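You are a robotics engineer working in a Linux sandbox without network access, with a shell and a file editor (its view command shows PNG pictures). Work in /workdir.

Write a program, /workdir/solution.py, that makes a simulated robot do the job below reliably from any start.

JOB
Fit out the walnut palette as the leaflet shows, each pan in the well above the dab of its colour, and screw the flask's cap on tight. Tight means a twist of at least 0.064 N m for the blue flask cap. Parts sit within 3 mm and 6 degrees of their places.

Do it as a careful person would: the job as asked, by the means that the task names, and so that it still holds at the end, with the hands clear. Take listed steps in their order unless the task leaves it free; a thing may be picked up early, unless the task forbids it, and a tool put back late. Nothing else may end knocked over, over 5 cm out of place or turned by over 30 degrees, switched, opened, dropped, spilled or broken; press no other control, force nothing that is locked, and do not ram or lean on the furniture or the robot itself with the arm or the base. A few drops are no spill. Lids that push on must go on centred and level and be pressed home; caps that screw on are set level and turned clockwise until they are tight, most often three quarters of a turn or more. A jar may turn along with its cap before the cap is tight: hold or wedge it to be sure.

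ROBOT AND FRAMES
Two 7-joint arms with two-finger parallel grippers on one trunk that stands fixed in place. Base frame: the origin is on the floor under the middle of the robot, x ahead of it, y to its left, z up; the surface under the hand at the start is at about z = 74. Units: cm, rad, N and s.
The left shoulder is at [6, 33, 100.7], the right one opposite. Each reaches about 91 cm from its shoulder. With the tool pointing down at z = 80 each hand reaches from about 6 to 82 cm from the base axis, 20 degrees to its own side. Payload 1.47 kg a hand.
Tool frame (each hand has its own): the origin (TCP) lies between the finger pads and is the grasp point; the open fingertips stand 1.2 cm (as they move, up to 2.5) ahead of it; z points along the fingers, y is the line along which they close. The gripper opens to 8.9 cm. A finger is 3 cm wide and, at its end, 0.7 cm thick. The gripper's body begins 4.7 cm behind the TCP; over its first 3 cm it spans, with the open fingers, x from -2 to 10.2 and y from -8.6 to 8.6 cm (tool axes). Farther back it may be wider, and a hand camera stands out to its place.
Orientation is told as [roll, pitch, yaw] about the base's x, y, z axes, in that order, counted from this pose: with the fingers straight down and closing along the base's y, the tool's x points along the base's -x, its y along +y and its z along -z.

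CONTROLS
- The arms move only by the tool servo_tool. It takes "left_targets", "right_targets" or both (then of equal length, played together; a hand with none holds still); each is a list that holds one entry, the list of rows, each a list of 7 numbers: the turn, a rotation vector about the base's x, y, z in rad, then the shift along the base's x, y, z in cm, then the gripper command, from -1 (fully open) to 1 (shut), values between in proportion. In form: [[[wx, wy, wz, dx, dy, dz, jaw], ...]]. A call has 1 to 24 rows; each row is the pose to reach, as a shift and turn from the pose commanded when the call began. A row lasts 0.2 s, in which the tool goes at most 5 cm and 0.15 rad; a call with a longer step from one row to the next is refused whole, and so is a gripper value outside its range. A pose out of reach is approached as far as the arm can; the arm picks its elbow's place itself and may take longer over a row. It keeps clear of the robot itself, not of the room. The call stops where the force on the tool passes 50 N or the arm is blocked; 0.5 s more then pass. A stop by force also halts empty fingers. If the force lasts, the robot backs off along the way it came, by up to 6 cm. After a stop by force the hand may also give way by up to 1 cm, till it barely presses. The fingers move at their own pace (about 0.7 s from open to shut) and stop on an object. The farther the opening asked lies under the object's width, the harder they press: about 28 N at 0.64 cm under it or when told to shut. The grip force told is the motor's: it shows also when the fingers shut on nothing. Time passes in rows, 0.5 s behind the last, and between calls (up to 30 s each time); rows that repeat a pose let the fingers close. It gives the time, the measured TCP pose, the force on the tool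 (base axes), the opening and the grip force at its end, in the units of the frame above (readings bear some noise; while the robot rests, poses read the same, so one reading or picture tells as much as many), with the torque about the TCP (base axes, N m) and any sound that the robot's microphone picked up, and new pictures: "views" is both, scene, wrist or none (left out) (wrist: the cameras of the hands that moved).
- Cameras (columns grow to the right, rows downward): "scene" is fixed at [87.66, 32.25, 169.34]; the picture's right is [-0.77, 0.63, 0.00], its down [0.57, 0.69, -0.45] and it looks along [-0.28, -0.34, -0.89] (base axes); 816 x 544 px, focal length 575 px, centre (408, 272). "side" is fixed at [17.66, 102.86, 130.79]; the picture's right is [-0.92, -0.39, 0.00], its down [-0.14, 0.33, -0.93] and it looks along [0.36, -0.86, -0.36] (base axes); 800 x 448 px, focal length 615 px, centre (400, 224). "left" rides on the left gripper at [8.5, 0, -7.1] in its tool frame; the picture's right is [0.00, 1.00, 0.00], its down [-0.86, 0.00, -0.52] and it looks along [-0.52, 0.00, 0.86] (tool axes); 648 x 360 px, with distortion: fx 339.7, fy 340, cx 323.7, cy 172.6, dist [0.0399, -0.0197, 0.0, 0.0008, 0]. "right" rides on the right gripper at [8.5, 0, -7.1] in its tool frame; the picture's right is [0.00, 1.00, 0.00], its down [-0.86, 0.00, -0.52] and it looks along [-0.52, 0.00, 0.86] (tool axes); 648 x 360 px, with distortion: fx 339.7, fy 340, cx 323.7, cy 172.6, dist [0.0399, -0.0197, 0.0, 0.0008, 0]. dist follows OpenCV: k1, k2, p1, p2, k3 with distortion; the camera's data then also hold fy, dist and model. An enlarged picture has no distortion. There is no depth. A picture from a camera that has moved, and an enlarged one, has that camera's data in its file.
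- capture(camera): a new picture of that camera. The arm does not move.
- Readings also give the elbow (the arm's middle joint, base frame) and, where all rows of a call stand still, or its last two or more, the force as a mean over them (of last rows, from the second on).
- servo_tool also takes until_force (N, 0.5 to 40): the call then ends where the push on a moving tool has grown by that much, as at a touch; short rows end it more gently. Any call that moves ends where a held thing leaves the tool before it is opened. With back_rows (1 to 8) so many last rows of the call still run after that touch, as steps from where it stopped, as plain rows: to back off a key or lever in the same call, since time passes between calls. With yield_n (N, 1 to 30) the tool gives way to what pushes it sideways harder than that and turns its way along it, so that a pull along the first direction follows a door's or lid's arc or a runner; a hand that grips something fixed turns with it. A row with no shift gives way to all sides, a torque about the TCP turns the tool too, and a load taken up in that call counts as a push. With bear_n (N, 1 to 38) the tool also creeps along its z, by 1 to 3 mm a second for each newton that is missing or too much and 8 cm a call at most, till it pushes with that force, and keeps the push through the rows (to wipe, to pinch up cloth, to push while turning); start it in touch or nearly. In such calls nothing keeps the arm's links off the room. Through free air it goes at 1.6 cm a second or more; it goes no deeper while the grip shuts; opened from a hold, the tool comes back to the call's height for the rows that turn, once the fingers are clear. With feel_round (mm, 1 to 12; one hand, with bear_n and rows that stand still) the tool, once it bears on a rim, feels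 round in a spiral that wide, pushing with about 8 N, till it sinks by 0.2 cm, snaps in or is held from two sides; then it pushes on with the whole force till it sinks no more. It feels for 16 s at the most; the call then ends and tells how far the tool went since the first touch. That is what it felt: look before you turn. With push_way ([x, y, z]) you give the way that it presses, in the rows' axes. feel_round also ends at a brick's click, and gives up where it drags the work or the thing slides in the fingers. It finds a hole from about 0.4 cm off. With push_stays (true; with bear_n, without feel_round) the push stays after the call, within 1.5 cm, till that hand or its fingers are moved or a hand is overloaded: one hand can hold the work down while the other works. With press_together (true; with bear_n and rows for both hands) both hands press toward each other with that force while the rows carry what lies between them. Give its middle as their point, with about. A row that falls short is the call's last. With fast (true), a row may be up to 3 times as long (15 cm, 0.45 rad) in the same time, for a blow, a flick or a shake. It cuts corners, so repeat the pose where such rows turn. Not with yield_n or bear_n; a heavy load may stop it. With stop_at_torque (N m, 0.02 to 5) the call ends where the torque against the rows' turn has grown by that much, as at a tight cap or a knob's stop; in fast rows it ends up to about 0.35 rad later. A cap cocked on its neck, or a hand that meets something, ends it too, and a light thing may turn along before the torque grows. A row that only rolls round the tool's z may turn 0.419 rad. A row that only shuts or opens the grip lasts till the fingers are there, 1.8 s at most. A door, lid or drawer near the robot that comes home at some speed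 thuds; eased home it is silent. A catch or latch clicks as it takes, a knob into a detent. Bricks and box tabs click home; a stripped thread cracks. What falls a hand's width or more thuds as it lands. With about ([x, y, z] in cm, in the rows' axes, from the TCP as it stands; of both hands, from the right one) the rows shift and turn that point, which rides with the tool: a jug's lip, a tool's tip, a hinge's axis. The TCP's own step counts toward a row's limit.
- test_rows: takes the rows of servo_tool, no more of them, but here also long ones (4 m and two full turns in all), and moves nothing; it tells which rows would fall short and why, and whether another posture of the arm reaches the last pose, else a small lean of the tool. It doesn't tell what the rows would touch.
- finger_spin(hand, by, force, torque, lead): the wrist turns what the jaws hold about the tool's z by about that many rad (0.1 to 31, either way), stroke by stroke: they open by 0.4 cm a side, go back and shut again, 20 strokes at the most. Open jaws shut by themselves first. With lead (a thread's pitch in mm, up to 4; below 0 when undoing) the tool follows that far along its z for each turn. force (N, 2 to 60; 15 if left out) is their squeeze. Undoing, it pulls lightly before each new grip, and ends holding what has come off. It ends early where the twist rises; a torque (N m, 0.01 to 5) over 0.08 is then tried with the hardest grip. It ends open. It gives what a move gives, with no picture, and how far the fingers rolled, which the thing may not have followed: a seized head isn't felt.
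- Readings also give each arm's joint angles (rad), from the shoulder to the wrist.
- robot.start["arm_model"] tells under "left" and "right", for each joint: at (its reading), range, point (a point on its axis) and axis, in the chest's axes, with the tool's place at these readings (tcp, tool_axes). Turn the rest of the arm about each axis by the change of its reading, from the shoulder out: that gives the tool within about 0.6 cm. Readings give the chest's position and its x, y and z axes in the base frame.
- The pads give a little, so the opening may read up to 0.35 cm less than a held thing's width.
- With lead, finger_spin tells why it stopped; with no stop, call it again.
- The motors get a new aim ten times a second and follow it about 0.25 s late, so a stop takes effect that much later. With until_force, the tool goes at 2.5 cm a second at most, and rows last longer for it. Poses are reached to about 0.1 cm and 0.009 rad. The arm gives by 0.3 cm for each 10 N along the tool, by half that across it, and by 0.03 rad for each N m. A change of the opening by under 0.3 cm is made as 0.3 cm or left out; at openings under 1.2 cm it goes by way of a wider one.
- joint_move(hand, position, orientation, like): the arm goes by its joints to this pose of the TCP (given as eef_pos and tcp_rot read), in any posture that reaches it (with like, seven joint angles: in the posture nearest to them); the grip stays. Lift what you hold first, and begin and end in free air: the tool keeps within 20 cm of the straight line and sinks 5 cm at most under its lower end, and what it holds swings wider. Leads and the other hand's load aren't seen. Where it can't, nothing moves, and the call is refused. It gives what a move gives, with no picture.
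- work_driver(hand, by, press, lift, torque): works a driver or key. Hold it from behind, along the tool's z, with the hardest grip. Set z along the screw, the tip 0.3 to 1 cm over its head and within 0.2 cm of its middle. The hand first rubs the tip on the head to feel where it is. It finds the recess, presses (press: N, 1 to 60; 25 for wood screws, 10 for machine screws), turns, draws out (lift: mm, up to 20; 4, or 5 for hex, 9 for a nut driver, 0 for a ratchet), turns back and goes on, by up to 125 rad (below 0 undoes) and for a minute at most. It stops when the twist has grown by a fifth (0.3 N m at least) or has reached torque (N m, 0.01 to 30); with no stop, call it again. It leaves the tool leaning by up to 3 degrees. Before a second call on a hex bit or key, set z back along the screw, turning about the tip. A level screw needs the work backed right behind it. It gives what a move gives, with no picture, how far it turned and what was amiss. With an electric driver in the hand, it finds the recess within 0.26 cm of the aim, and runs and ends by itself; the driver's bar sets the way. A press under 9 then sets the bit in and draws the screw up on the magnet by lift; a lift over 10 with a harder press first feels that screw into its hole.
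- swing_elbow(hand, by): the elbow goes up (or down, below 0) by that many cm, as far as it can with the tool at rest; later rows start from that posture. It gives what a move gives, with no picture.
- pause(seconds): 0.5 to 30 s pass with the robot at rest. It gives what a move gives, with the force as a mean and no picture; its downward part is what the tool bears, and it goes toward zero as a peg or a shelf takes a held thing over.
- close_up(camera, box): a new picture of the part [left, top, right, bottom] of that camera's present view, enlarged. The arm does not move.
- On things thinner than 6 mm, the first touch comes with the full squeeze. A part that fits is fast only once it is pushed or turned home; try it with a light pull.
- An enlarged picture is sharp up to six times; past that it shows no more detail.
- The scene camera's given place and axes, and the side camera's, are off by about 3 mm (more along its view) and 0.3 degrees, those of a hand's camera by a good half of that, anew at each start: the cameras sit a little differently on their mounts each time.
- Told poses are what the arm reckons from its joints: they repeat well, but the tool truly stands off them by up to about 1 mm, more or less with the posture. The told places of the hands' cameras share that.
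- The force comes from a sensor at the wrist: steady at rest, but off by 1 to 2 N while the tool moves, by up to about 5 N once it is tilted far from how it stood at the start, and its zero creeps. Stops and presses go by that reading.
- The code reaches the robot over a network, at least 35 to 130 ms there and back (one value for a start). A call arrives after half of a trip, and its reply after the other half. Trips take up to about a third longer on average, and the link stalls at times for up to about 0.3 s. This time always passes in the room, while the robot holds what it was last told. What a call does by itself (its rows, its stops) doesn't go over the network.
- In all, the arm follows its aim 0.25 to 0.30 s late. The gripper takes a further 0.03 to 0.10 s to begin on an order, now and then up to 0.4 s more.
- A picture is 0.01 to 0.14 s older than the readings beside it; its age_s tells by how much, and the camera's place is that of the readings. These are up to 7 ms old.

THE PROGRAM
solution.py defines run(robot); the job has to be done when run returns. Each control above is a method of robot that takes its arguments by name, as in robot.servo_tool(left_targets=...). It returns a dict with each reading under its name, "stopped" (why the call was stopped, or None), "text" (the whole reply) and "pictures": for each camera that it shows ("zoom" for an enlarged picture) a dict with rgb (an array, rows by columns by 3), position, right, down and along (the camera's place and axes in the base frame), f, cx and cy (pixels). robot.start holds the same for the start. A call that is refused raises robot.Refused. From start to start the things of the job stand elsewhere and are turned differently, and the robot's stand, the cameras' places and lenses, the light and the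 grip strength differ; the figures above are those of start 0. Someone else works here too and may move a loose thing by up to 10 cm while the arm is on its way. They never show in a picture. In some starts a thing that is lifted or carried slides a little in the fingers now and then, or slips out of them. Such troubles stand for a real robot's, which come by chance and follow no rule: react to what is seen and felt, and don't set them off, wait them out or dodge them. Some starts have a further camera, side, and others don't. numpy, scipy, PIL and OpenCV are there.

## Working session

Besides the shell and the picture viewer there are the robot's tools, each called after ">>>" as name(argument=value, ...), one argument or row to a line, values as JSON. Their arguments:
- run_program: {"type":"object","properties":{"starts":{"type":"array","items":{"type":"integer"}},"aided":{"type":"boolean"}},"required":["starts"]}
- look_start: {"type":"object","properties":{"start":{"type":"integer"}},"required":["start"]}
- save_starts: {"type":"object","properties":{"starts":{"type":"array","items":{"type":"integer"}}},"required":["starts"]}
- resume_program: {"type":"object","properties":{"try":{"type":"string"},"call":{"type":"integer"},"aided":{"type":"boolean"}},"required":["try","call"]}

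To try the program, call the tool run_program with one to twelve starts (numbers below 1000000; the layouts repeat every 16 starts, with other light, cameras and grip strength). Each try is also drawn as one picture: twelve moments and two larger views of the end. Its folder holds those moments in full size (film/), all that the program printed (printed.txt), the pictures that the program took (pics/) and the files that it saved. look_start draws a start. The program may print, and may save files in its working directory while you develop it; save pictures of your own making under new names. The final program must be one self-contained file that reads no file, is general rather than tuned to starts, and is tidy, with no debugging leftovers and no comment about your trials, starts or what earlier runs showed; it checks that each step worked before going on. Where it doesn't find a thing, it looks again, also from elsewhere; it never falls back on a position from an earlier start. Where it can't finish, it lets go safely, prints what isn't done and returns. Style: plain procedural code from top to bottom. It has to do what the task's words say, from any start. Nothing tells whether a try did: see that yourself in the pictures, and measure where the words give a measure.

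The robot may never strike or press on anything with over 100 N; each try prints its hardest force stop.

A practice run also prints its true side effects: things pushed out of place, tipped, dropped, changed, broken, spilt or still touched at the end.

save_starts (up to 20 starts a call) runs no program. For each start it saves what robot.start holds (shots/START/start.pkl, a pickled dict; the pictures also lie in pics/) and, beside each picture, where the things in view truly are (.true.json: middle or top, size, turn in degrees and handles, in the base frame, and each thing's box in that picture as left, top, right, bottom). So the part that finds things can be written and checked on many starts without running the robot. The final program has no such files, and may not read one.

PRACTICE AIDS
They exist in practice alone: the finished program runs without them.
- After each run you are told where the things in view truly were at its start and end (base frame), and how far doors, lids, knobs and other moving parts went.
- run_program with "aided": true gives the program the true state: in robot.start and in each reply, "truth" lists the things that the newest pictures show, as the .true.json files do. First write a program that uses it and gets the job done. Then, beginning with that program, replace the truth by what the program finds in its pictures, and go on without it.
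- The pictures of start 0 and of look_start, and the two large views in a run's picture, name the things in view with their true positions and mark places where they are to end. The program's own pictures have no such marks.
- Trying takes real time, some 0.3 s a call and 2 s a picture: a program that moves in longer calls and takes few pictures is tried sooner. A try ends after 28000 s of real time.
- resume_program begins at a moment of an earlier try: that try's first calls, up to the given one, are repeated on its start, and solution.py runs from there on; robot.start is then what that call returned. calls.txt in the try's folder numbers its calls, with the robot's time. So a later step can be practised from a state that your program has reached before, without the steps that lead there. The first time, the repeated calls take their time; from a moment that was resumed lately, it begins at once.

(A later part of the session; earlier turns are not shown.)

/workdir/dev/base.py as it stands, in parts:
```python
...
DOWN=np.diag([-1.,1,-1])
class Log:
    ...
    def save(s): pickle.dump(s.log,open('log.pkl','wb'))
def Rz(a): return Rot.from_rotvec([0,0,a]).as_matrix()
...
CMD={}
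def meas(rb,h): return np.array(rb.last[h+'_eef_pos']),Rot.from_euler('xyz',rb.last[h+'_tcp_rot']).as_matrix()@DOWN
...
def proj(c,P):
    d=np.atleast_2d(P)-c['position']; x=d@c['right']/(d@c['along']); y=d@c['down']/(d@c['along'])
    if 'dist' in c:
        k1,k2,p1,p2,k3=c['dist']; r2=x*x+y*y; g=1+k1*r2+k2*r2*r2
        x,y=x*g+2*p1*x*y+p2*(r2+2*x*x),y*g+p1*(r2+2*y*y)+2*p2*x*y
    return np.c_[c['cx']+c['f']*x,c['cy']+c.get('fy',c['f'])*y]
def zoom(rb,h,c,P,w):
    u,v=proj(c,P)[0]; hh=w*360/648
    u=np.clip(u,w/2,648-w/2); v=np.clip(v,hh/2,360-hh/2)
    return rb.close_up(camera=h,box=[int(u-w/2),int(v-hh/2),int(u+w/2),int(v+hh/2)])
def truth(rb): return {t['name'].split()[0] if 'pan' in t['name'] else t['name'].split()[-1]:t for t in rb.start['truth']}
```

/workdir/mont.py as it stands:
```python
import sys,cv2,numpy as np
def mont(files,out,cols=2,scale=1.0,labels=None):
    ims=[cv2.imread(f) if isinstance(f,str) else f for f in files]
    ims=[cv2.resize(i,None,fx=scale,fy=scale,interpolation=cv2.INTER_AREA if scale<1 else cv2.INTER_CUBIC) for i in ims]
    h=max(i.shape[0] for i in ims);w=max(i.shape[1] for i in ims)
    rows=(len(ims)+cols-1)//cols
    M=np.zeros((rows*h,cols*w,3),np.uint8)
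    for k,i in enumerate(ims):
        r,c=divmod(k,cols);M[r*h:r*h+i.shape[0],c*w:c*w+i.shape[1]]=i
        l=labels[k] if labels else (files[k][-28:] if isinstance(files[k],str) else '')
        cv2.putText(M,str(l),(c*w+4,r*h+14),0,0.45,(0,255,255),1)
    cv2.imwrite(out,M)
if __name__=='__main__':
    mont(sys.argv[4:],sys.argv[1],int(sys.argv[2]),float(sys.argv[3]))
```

View /workdir/tmp/a.png

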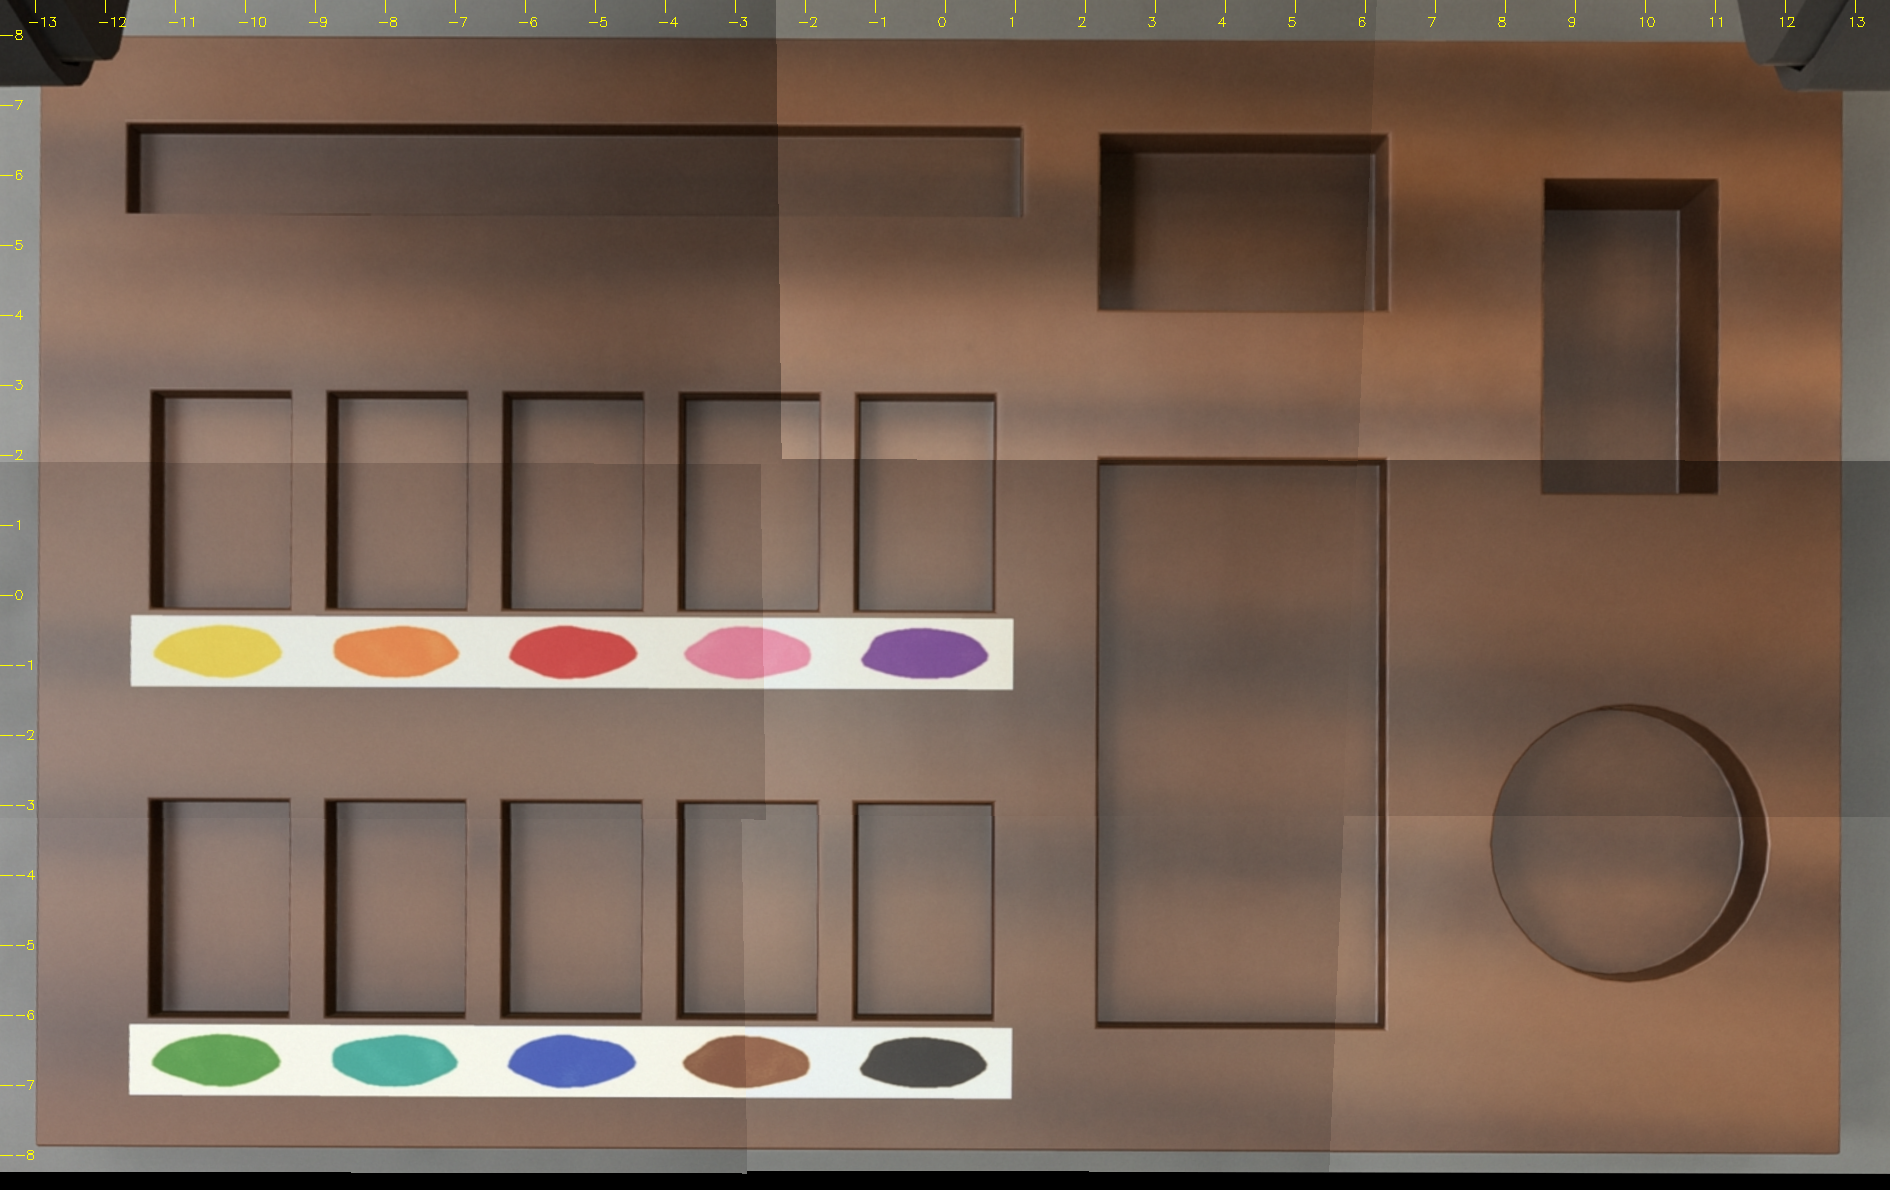

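View /workdir/tmp/b.png

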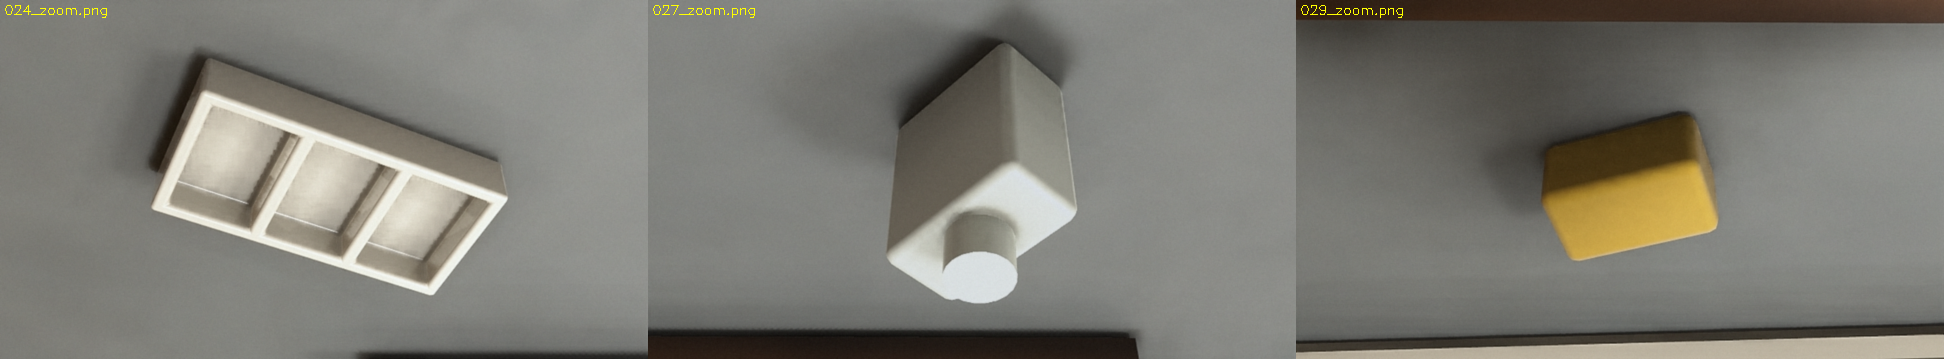

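```bash
cd /workdir; cat > dev/kin0.py <<'E'
ARM={}
def rot(v):
    return cv2.Rodrigues(np.asarray(v,float))[0]
def rotvec(R):
    return Rot.from_matrix(R).as_rotvec()
def load_arms(start):
    for hand in ('left','right'):
        m=start['arm_model'][hand]; C=np.array(start['chest axes']).T; c=np.array(start['chest position'])
        ARM[hand]=dict(at=np.array(m['at']),range=np.array(m['range']),point=np.array(m['point'])@C.T+c,axis=np.array(m['axis'])@C.T,tcp=C@m['tcp']+c,tool=C@np.array(m['tool_axes']).T)
def forward(hand,q):
    a=ARM[hand]; R=np.eye(3); t=np.zeros(3); W=[];P=[]
    for i in range(7):
        w=R@a['axis'][i]; p=R@a['point'][i]+t; W.append(w);P.append(p)
        T=rot(w*(q[i]-a['at'][i])); R=T@R; t=T@(t-p)+p
    pos=R@a['tcp']+t; W=np.array(W)
    return pos,R@a['tool'],np.vstack([np.cross(W,pos-np.array(P)).T,30*W.T])
def posture(hand,pos,R,swivel=0.):
    a=ARM[hand]; q=np.array([0,0.3,swivel,1.7,0,1.3,0.]); sh=a['point'][0]
    p=forward(hand,q)[0]
    q[0]=(np.arctan2(pos[1]-sh[1],pos[0]-sh[0])-np.arctan2(p[1]-sh[1],p[0]-sh[0]))*np.sign(a['axis'][0][2])
    _,R0,J=forward(hand,q)
    q[6]=np.arctan2(R[:,0]@R0[:,1],R[:,0]@R0[:,0])*np.sign(J[3:,6]@R0[:,2])
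    free=[0,1,3,4,5,6]
    for _ in range(30):
        p,R0,J=forward(hand,q); e=np.r_[pos-p,30*rotvec(R@R0.T)]
        if np.linalg.norm(e)<0.05: 
            q[6]=(q[6]+np.pi)%(2*np.pi)-np.pi
            return q
        J=J[:,free]; d=np.linalg.solve(J.T@J+np.eye(6),J.T@e); q[free]+=d/max(1,np.abs(d).max()/0.4)
    return None
def jm(rb,h,p,R):
    p=np.array(p,float); q=posture(h,p,R)
    if q is None or abs(q[6])>3.0: print('no ik',p); return None
    t0=rb.last['t']
    try: r=rb.joint_move(hand=h,position=[float(x) for x in p],orientation=[float(x) for x in Rot.from_matrix(R@DOWN).as_euler('xyz')],like=[float(x) for x in q])
    except rb.Refused as e: print('refused',p,q,e); return None
    pm,Rm=meas(rb,h); CMD[h]=(p,R)
    print('jm',h[0],'dt %.1f'%(r['t']-t0),p,'err',pm-p,rotvec(Rm@R.T),r['stopped'],'q',q,'dq',np.array(r[h+'_joint angles'])-q)
    return r
E
cat > dev/t2.py <<'E'
def run(robot):
    rb=Log(robot); T=truth(rb); load_arms(rb.start)
    try:
        for h,s in (('left',1),('right',-1)):
            jm(rb,h,[33,s*43,105],Rz(s*1.2)@DOWN)
        for h,s in (('right',-1),('left',1)):
            for p,yaw in (([38,s*30,110],s*0.4),([38,s*8,110],0),([58,s*42,108],-s*np.pi/2),([58,s*15,108],-s*np.pi/2),([58,s*15,108],s*np.pi/2)):
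                if jm(rb,h,p,Rz(yaw)@DOWN): rb.capture(camera=h)
            if h=='left':
                r=rb.capture(camera='side'); c=r['pictures']['side']
                for yaw in (np.pi/2,np.pi):
                    jm(rb,h,[55,20,95],Rz(yaw)@DOWN)
                    u,v=proj(c,[55,20,103])[0]
                    rb.close_up(camera='side',box=[int(u-160),int(max(0,v-90)),int(u+160),int(max(0,v-90)+180)])
            jm(rb,h,[33,s*43,105],Rz(s*1.2)@DOWN)
        h='right'
        for nm,P in (('dish',None),('flask',None),('sponge',None),('cup',None),('cap',[61,-50,75]),('brush',None),('yellow',None)):
            P=np.array(T[nm]['centre'] if P is None else P,float)
            for yaw in (-np.pi/2,np.pi/2):
                if jm(rb,h,P+[0,0,9],Rz(yaw)@DOWN):
                    c=rb.capture(camera=h)['pictures'][h]
                    zoom(rb,h,c,P,{'brush':300,'cap':120,'yellow':120}.get(nm,200))
    finally: rb.save()
E
cat dev/base.py dev/kin0.py dev/t2.py > solution.py
```

```text
(no output)
```

>>> run_program(
  starts=[0],
  aided=true,
)

```text
start 0: the program ran to its end; ended at 111 s after 71 calls; force stops 0; side effects: none; picture: runs/004_start0/film.png
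truly, at the start (base frame, cm): walnut palette middle [61.3, -14.7, 75.0], turned -90.0 degrees; yellow whole pan middle [56.8, 5.1, 74.6], turned -3.0 degrees; orange whole pan middle [42.4, 16.8, 74.6], turned -61.0 degrees; red whole pan middle [59.3, 19.5, 74.6], turned -145.0 degrees; pink whole pan middle [62.0, 4.8, 74.6], turned 75.0 degrees; purple whole pan middle [68.3, 7.6, 74.6], turned 143.0 degrees; green whole pan middle [51.0, 9.9, 74.6], turned 39.0 degrees; teal whole pan middle [71.2, 13.3, 74.6], turned 145.0 degrees; blue whole pan middle [40.2, 9.2, 74.6], turned 87.0 degrees; brown whole pan middle [76.1, 0.9, 74.6], turned -40.0 degrees; black whole pan middle [76.6, 27.5, 74.6], turned -137.0 degrees; china mixing dish middle [45.6, -28.6, 74.7], turned 156.0 degrees; blotting sponge middle [74.5, -19.2, 75.1], turned 107.0 degrees; steel water cup middle [60.4, -55.5, 75.6], turned 144.0 degrees; water flask middle [43.8, -7.4, 77.2], turned 46.0 degrees; travel brush middle [63.5, -39.6, 74.6], turned 43.0 degrees
truly, at the end (base frame, cm): walnut palette middle [61.3, -14.7, 75.0], turned -90.0 degrees; yellow whole pan middle [56.8, 5.1, 74.6], turned -3.0 degrees; orange whole pan middle [42.4, 16.8, 74.6], turned -61.0 degrees; red whole pan middle [59.3, 19.5, 74.6], turned -145.0 degrees; pink whole pan middle [62.0, 4.8, 74.6], turned 75.0 degrees; purple whole pan middle [68.3, 7.6, 74.6], turned 143.0 degrees; green whole pan middle [51.0, 9.9, 74.6], turned 39.0 degrees; teal whole pan middle [71.2, 13.3, 74.6], turned 145.0 degrees; blue whole pan middle [40.2, 9.2, 74.6], turned 87.0 degrees; brown whole pan middle [76.1, 0.9, 74.6], turned -40.0 degrees; black whole pan middle [76.6, 27.5, 74.6], turned -137.0 degrees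; china mixing dish middle [45.6, -28.6, 74.7], turned 156.0 degrees; blotting sponge middle [74.5, -19.2, 75.1], turned 107.0 degrees; steel water cup middle [60.4, -55.5, 75.6], turned 144.0 degrees; water flask middle [43.8, -7.4, 77.2], turned 46.0 degrees; travel brush middle [63.5, -39.6, 74.6], turned 43.0 degrees
8  -1.46 ] dq [-0.019  0.001  0.021 -0.004 -0.003  0.006  0.004]
jm r dt 4.7 [ 45.6 -28.6  83.7] err [-0.02  0.01 -0.01] [ 0.003 -0.002  0.002] None q [ 0.11  -0.02   0.     2.482  0.     0.68   1.681] dq [-0.058 -0.001  0.056  0.     0.007 -0.001 -0.007]
jm r dt 4.1 [43.8 -7.4 86.2] err [-0.02 -0.03  0.01] [-0.005  0.    -0.002] None q [ 0.595  0.101  0.     2.246  0.     0.795 -0.976] dq [-0.12  -0.     0.122 -0.002 -0.023  0.004  0.02 ]
jm r dt 4.7 [43.8 -7.4 86.2] err [ 0.   -0.03  0.01] [-0.003 -0.     0.   ] None q [0.595 0.101 0.    2.246 0.    0.795 2.166] dq [ 0.014  0.    -0.014 -0.002 -0.002  0.003 -0.   ]
jm r dt 5.1 [ 74.5 -19.2  84.1] err [ 0.02 -0.01 -0.01] [-0.002  0.003 -0.   ] None q [ 0.198  0.988  0.     0.91   0.     1.243 -1.372] dq [-0.016  0.009  0.035 -0.015 -0.033  0.012  0.014]
jm r dt 4.7 [ 74.5 -19.2  84.1] err [-0.01 -0.02  0.01] [ 0.    -0.002  0.   ] None q [0.198 0.987 0.    0.912 0.    1.243 1.769] dq [ 0.006 -0.001 -0.012  0.003  0.01  -0.002 -0.003]
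jm r dt 5.3 [ 60.4 -55.5  84.6] err [-0.03 -0.04 -0.05] [ 0.002 -0.004  0.002] None q [-0.393  0.521  0.     1.69   0.     0.93  -1.963] dq [-0.026 -0.001  0.03   0.001 -0.016 -0.003  0.008]
jm r dt 4.7 [ 60.4 -55.5  84.6] err [0.05 0.01 0.  ] [-0.     0.002  0.   ] None q [-0.393  0.521  0.     1.69   0.     0.93   1.178] dq [ 0.035  0.003 -0.04  -0.004  0.024  0.005 -0.016]
jm r dt 4.5 [ 61. -50.  84.] err [-0.05  0.01 -0.04] [-0.    -0.002 -0.   ] None q [-0.3    0.489  0.     1.76   0.     0.892 -1.871] dq [-0.016 -0.     0.017  0.001 -0.01  -0.     0.007]
jm r dt 4.7 [ 61. -50.  84.] err [-0.03 -0.01 -0.04] [ 0.002 -0.    -0.004] None q [-0.3    0.489  0.     1.761  0.     0.892  1.271] dq [ 0.038  0.001 -0.045 -0.003  0.03   0.002 -0.016]
jm r dt 4.5 [ 63.5 -39.6  83.6] err [-0.04 -0.04 -0.02] [-0.002  0.    -0.   ] None q [-0.115  0.506  0.     1.746  0.     0.89  -1.685] dq [-0.028 -0.002  0.033  0.003 -0.024 -0.002  0.015]
jm r dt 4.7 [ 63.5 -39.6  83.6] err [ 0.    0.02 -0.02] [0.004 0.    0.003] None q [-0.115  0.505  0.     1.747  0.     0.89   1.456] dq [ 0.031  0.001 -0.035 -0.002  0.026  0.002 -0.02 ]
jm r dt 3.8 [56.8  5.1 83.6] err [ 0.01  0.02 -0.06] [-0.003 -0.     0.004] None q [ 0.643  0.693  0.     1.438  0.     1.011 -0.927] dq [-0.016  0.003  0.024 -0.005 -0.021  0.005  0.009]
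jm r dt 4.7 [56.8  5.1 83.6] err [ 0.01 -0.01 -0.04] [0.003 0.    0.   ] None q [0.643 0.693 0.    1.438 0.    1.011 2.214] dq [ 0.01  -0.002 -0.014  0.002  0.014 -0.004 -0.01 ]
```

```bash
cd /workdir; cat runs/004_start0/printed.txt | cut -c1-200; cd runs/004_start0/pics; ls *.png | tr '\n' ' '; python3 ../../../mont.py ../../../tmp/a.png 3 1 $(ls *.png | grep -v 000_ | head -13)
```

```text
jm l dt 1.8 [ 33.  43. 105.] err [-0.09  0.01 -0.01] [-0.    -0.001 -0.001] None q [-0.354 -0.66   0.     2.379  0.     1.422 -2.296] dq [ 0.042 -0.003 -0.031  0.003 -0.017  0.     0.018]
jm r dt 2.7 [ 33. -43. 105.] err [-0.07  0.02 -0.04] [-0.004 -0.001  0.001] None q [-0.355 -0.66   0.     2.38   0.     1.422 -2.296] dq [ 0.041 -0.005 -0.028  0.002 -0.019 -0.001  0.02 ]
jm r dt 1.5 [ 38. -30. 110.] err [-0.04  0.08 -0.02] [-0.002 -0.004  0.   ] None q [ 0.093 -0.522  0.     2.146  0.     1.518 -2.648] dq [ 0.026 -0.003 -0.016  0.001 -0.009 -0.001  0.011]
jm r dt 1.6 [ 38.  -8. 110.] err [-0.03  0.12 -0.01] [-0.004 -0.005  0.003] None q [ 0.663 -0.24   0.     1.912  0.     1.469 -2.478] dq [-0.003  0.001  0.007 -0.001 -0.003  0.001  0.001]
jm r dt 5.4 [ 58. -42. 108.] err [ 0.02 -0.07 -0.08] [-0.    -0.002 -0.002] None q [-0.172  0.175  0.     1.504  0.     1.463  1.399] dq [ 0.031 -0.    -0.037  0.002  0.007 -0.004 -0.004]
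jm r dt 2.4 [ 58. -15. 108.] err [ 0.   -0.11  0.04] [ 0.    -0.002  0.   ] None q [0.333 0.262 0.    1.388 0.    1.492 1.904] dq [ 0.    -0.004 -0.003  0.003 -0.    -0.003 -0.002]
jm r dt 5.3 [ 58. -15. 108.] err [0.   0.04 0.04] [ 0.002  0.004 -0.004] None q [ 0.333  0.262  0.     1.387  0.     1.492 -1.238] dq [-0.045  0.005  0.056 -0.008 -0.012  0.007  0.015]
jm r dt 2.3 [ 33. -43. 105.] err [-0.05  0.01  0.02] [-0.002 -0.001 -0.004] None q [-0.355 -0.66   0.     2.38   0.     1.422 -2.296] dq [ 0.039 -0.003 -0.028  0.001 -0.017 -0.     0.024]
jm l dt 2.2 [ 38.  30. 110.] err [-0.03  0.09  0.  ] [-0.002  0.004  0.   ] None q [ 0.094 -0.522  0.     2.145  0.     1.518 -2.648] dq [ 0.028  0.002 -0.023 -0.003 -0.01   0.006  0.009]
jm l dt 1.7 [ 38.   8. 110.] err [-0.05  0.01  0.04] [ 0.003 -0.    -0.004] None q [ 0.663 -0.239  0.     1.911  0.     1.469 -2.479] dq [-0.003 -0.     0.005 -0.002 -0.002  0.004 -0.001]
jm l dt 6.1 [ 58.  42. 108.] err [-0.03 -0.05 -0.04] [-0.    -0.002 -0.002] None q [-0.171  0.176  0.     1.502  0.     1.463  1.4  ] dq [ 0.009 -0.003 -0.01   0.006  0.002 -0.002 -0.002]
jm l dt 2.4 [ 58.  15. 108.] err [0.08 0.04 0.01] [-0.    -0.002 -0.   ] None q [0.334 0.263 0.    1.386 0.    1.492 1.904] dq [-0.013  0.001  0.014 -0.002 -0.005 -0.     0.002]
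jm l dt 4.6 [ 58.  15. 108.] err [-0.02  0.07 -0.05] [-0.002 -0.001  0.001] None q [ 0.333  0.263  0.     1.386  0.     1.492 -1.238] dq [-0.054 -0.003  0.063  0.007 -0.016 -0.003  0.011]
jm l dt 1.9 [55. 20. 95.] err [ 0.04  0.05 -0.07] [-0.002 -0.002  0.003] None q [ 0.26   0.139  0.     1.923  0.     1.079 -1.312] dq [-0.04   0.001  0.04   0.002 -0.005 -0.002  0.006]
jm l dt 2.8 [55. 20. 95.] err [0.06 0.05 0.01] [ 0.    -0.002  0.002] None q [0.26  0.139 0.    1.923 0.    1.079 0.259] dq [ 0.038  0.001 -0.044 -0.     0.007 -0.    -0.004]
jm l dt 3.9 [ 33.  43. 105.] err [ 0.05  0.1  -0.05] [0.004 0.001 0.003] None q [-0.354 -0.66   0.     2.379  0.     1.422 -2.296] dq [ 0.038  0.002 -0.026 -0.    -0.021 -0.001  0.022]
jm r dt 1.9 [ 45.6 -28.6  83.7] err [0.02 0.05 0.03] [-0.004  0.002  0.002] None q [ 0.11  -0.02   0.     2.481  0.     0.68  -1.46 ] dq [-0.019  0.001  0.021 -0.004 -0.003  0.006  0.004]
jm r dt 4.7 [ 45.6 -28.6  83.7] err [-0.02  0.01 -0.01] [ 0.003 -0.002  0.002] None q [ 0.11  -0.02   0.     2.482  0.     0.68   1.681] dq [-0.058 -0.001  0.056  0.     0.007 -0.001 -0.007]
jm r dt 4.1 [43.8 -7.4 86.2] err [-0.02 -0.03  0.01] [-0.005  0.    -0.002] None q [ 0.595  0.101  0.     2.246  0.     0.795 -0.976] dq [-0.12  -0.     0.122 -0.002 -0.023  0.004  0.02 ]
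jm r dt 4.7 [43.8 -7.4 86.2] err [ 0.   -0.03  0.01] [-0.003 -0.     0.   ] None q [0.595 0.101 0.    2.246 0.    0.795 2.166] dq [ 0.014  0.    -0.014 -0.002 -0.002  0.003 -0.   ]
jm r dt 5.1 [ 74.5 -19.2  84.1] err [ 0.02 -0.01 -0.01] [-0.002  0.003 -0.   ] None q [ 0.198  0.988  0.     0.91   0.     1.243 -1.372] dq [-0.016  0.009  0.035 -0.015 -0.033  0.012  0.014]
jm r dt 4.7 [ 74.5 -19.2  84.1] err [-0.01 -0.02  0.01] [ 0.    -0.002  0.   ] None q [0.198 0.987 0.    0.912 0.    1.243 1.769] dq [ 0.006 -0.001 -0.012  0.003  0.01  -0.002 -0.003]
jm r dt 5.3 [ 60.4 -55.5  84.6] err [-0.03 -0.04 -0.05] [ 0.002 -0.004  0.002] None q [-0.393  0.521  0.     1.69   0.     0.93  -1.963] dq [-0.026 -0.001  0.03   0.001 -0.016 -0.003  0.008]
jm r dt 4.7 [ 60.4 -55.5  84.6] err [0.05 0.01 0.  ] [-0.     0.002  0.   ] None q [-0.393  0.521  0.     1.69   0.     0.93   1.178] dq [ 0.035  0.003 -0.04  -0.004  0.024  0.005 -0.016]
jm r dt 4.5 [ 61. -50.  84.] err [-0.05  0.01 -0.04] [-0.    -0.002 -0.   ] None q [-0.3    0.489  0.     1.76   0.     0.892 -1.871] dq [-0.016 -0.     0.017  0.001 -0.01  -0.     0.007]
jm r dt 4.7 [ 61. -50.  84.] err [-0.03 -0.01 -0.04] [ 0.002 -0.    -0.004] None q [-0.3    0.489  0.     1.761  0.     0.892  1.271] dq [ 0.038  0.001 -0.045 -0.003  0.03   0.002 -0.016]
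jm r dt 4.5 [ 63.5 -39.6  83.6] err [-0.04 -0.04 -0.02] [-0.002  0.    -0.   ] None q [-0.115  0.506  0.     1.746  0.     0.89  -1.685] dq [-0.028 -0.002  0.033  0.003 -0.024 -0.002  0.015]
jm r dt 4.7 [ 63.5 -39.6  83.6] err [ 0.    0.02 -0.02] [0.004 0.    0.003] None q [-0.115  0.505  0.     1.747  0.     0.89   1.456] dq [ 0.031  0.001 -0.035 -0.002  0.026  0.002 -0.02 ]
jm r dt 3.8 [56.8  5.1 83.6] err [ 0.01  0.02 -0.06] [-0.003 -0.     0.004] None q [ 0.643  0.693  0.     1.438  0.     1.011 -0.927] dq [-0.016  0.003  0.024 -0.005 -0.021  0.005  0.009]
jm r dt 4.7 [56.8  5.1 83.6] err [ 0.01 -0.01 -0.04] [0.003 0.    0.   ] None q [0.643 0.693 0.    1.438 0.    1.011 2.214] dq [ 0.01  -0.002 -0.014  0.002  0.014 -0.004 -0.01 ]
000_left.png 000_right.png 000_scene.png 000_side.png 005_right.png 007_right.png 010_right.png 012_right.png 015_right.png 018_left.png 021_left.png 024_left.png 026_left.png 029_left.png 030_side.png 032_zoom.png 034_zoom.png 038_right.png 039_zoom.png 042_right.png 043_zoom.png 045_right.png 046_zoom.png 049_right.png 050_zoom.png 053_right.png 054_zoom.png 056_right.png 057_zoom.png 060_right.png 061_zoom.png 063_right.png 064_zoom.png 067_right.png 068_zoom.png 070_right.png 071_zoom.png 074_right.png 075_zoom.png 077_right.png 078_zoom.png 081_right.png 082_zoom.png 084_right.png 085_zoom.png 
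```

View /workdir/tmp/a.png

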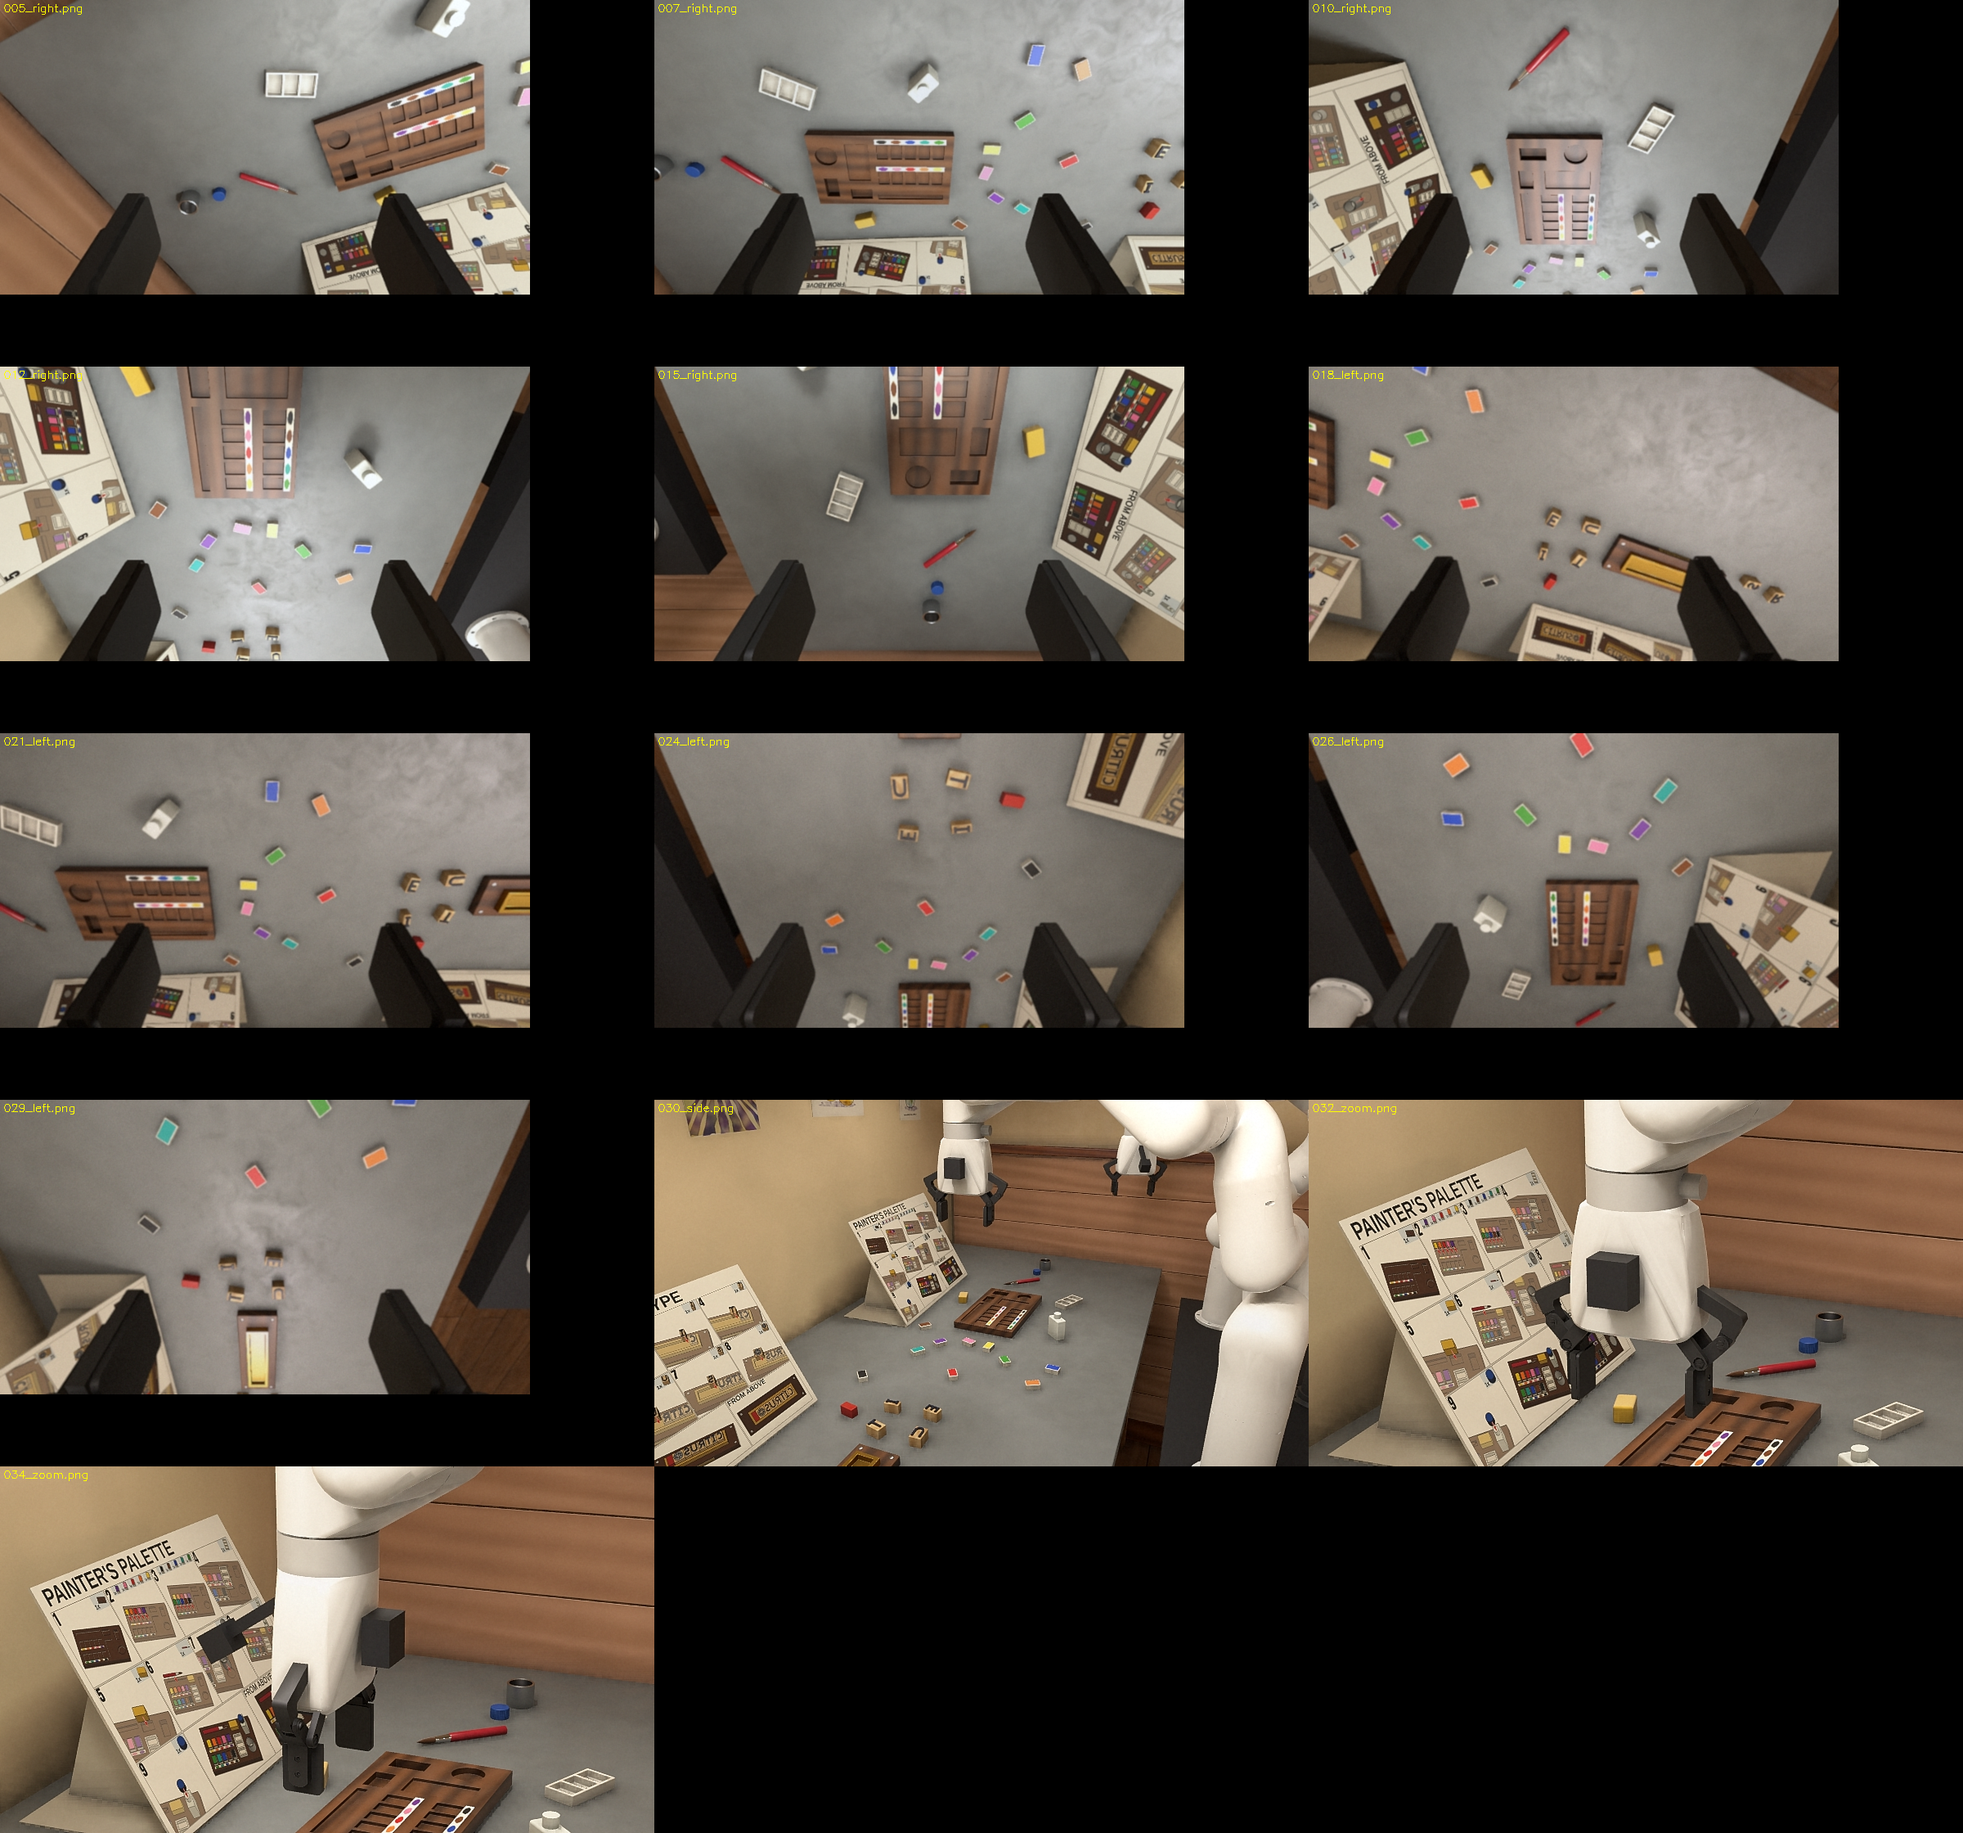

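```bash
cd /workdir/runs/004_start0/pics; python3 ../../../mont.py ../../../tmp/a.png 3 1 039_zoom.png 043_zoom.png 046_zoom.png 050_zoom.png 054_zoom.png 057_zoom.png 061_zoom.png 064_zoom.png 068_zoom.png 071_zoom.png 075_zoom.png 078_zoom.png 082_zoom.png 085_zoom.png 084_right.png
```

```text
(no output)
```

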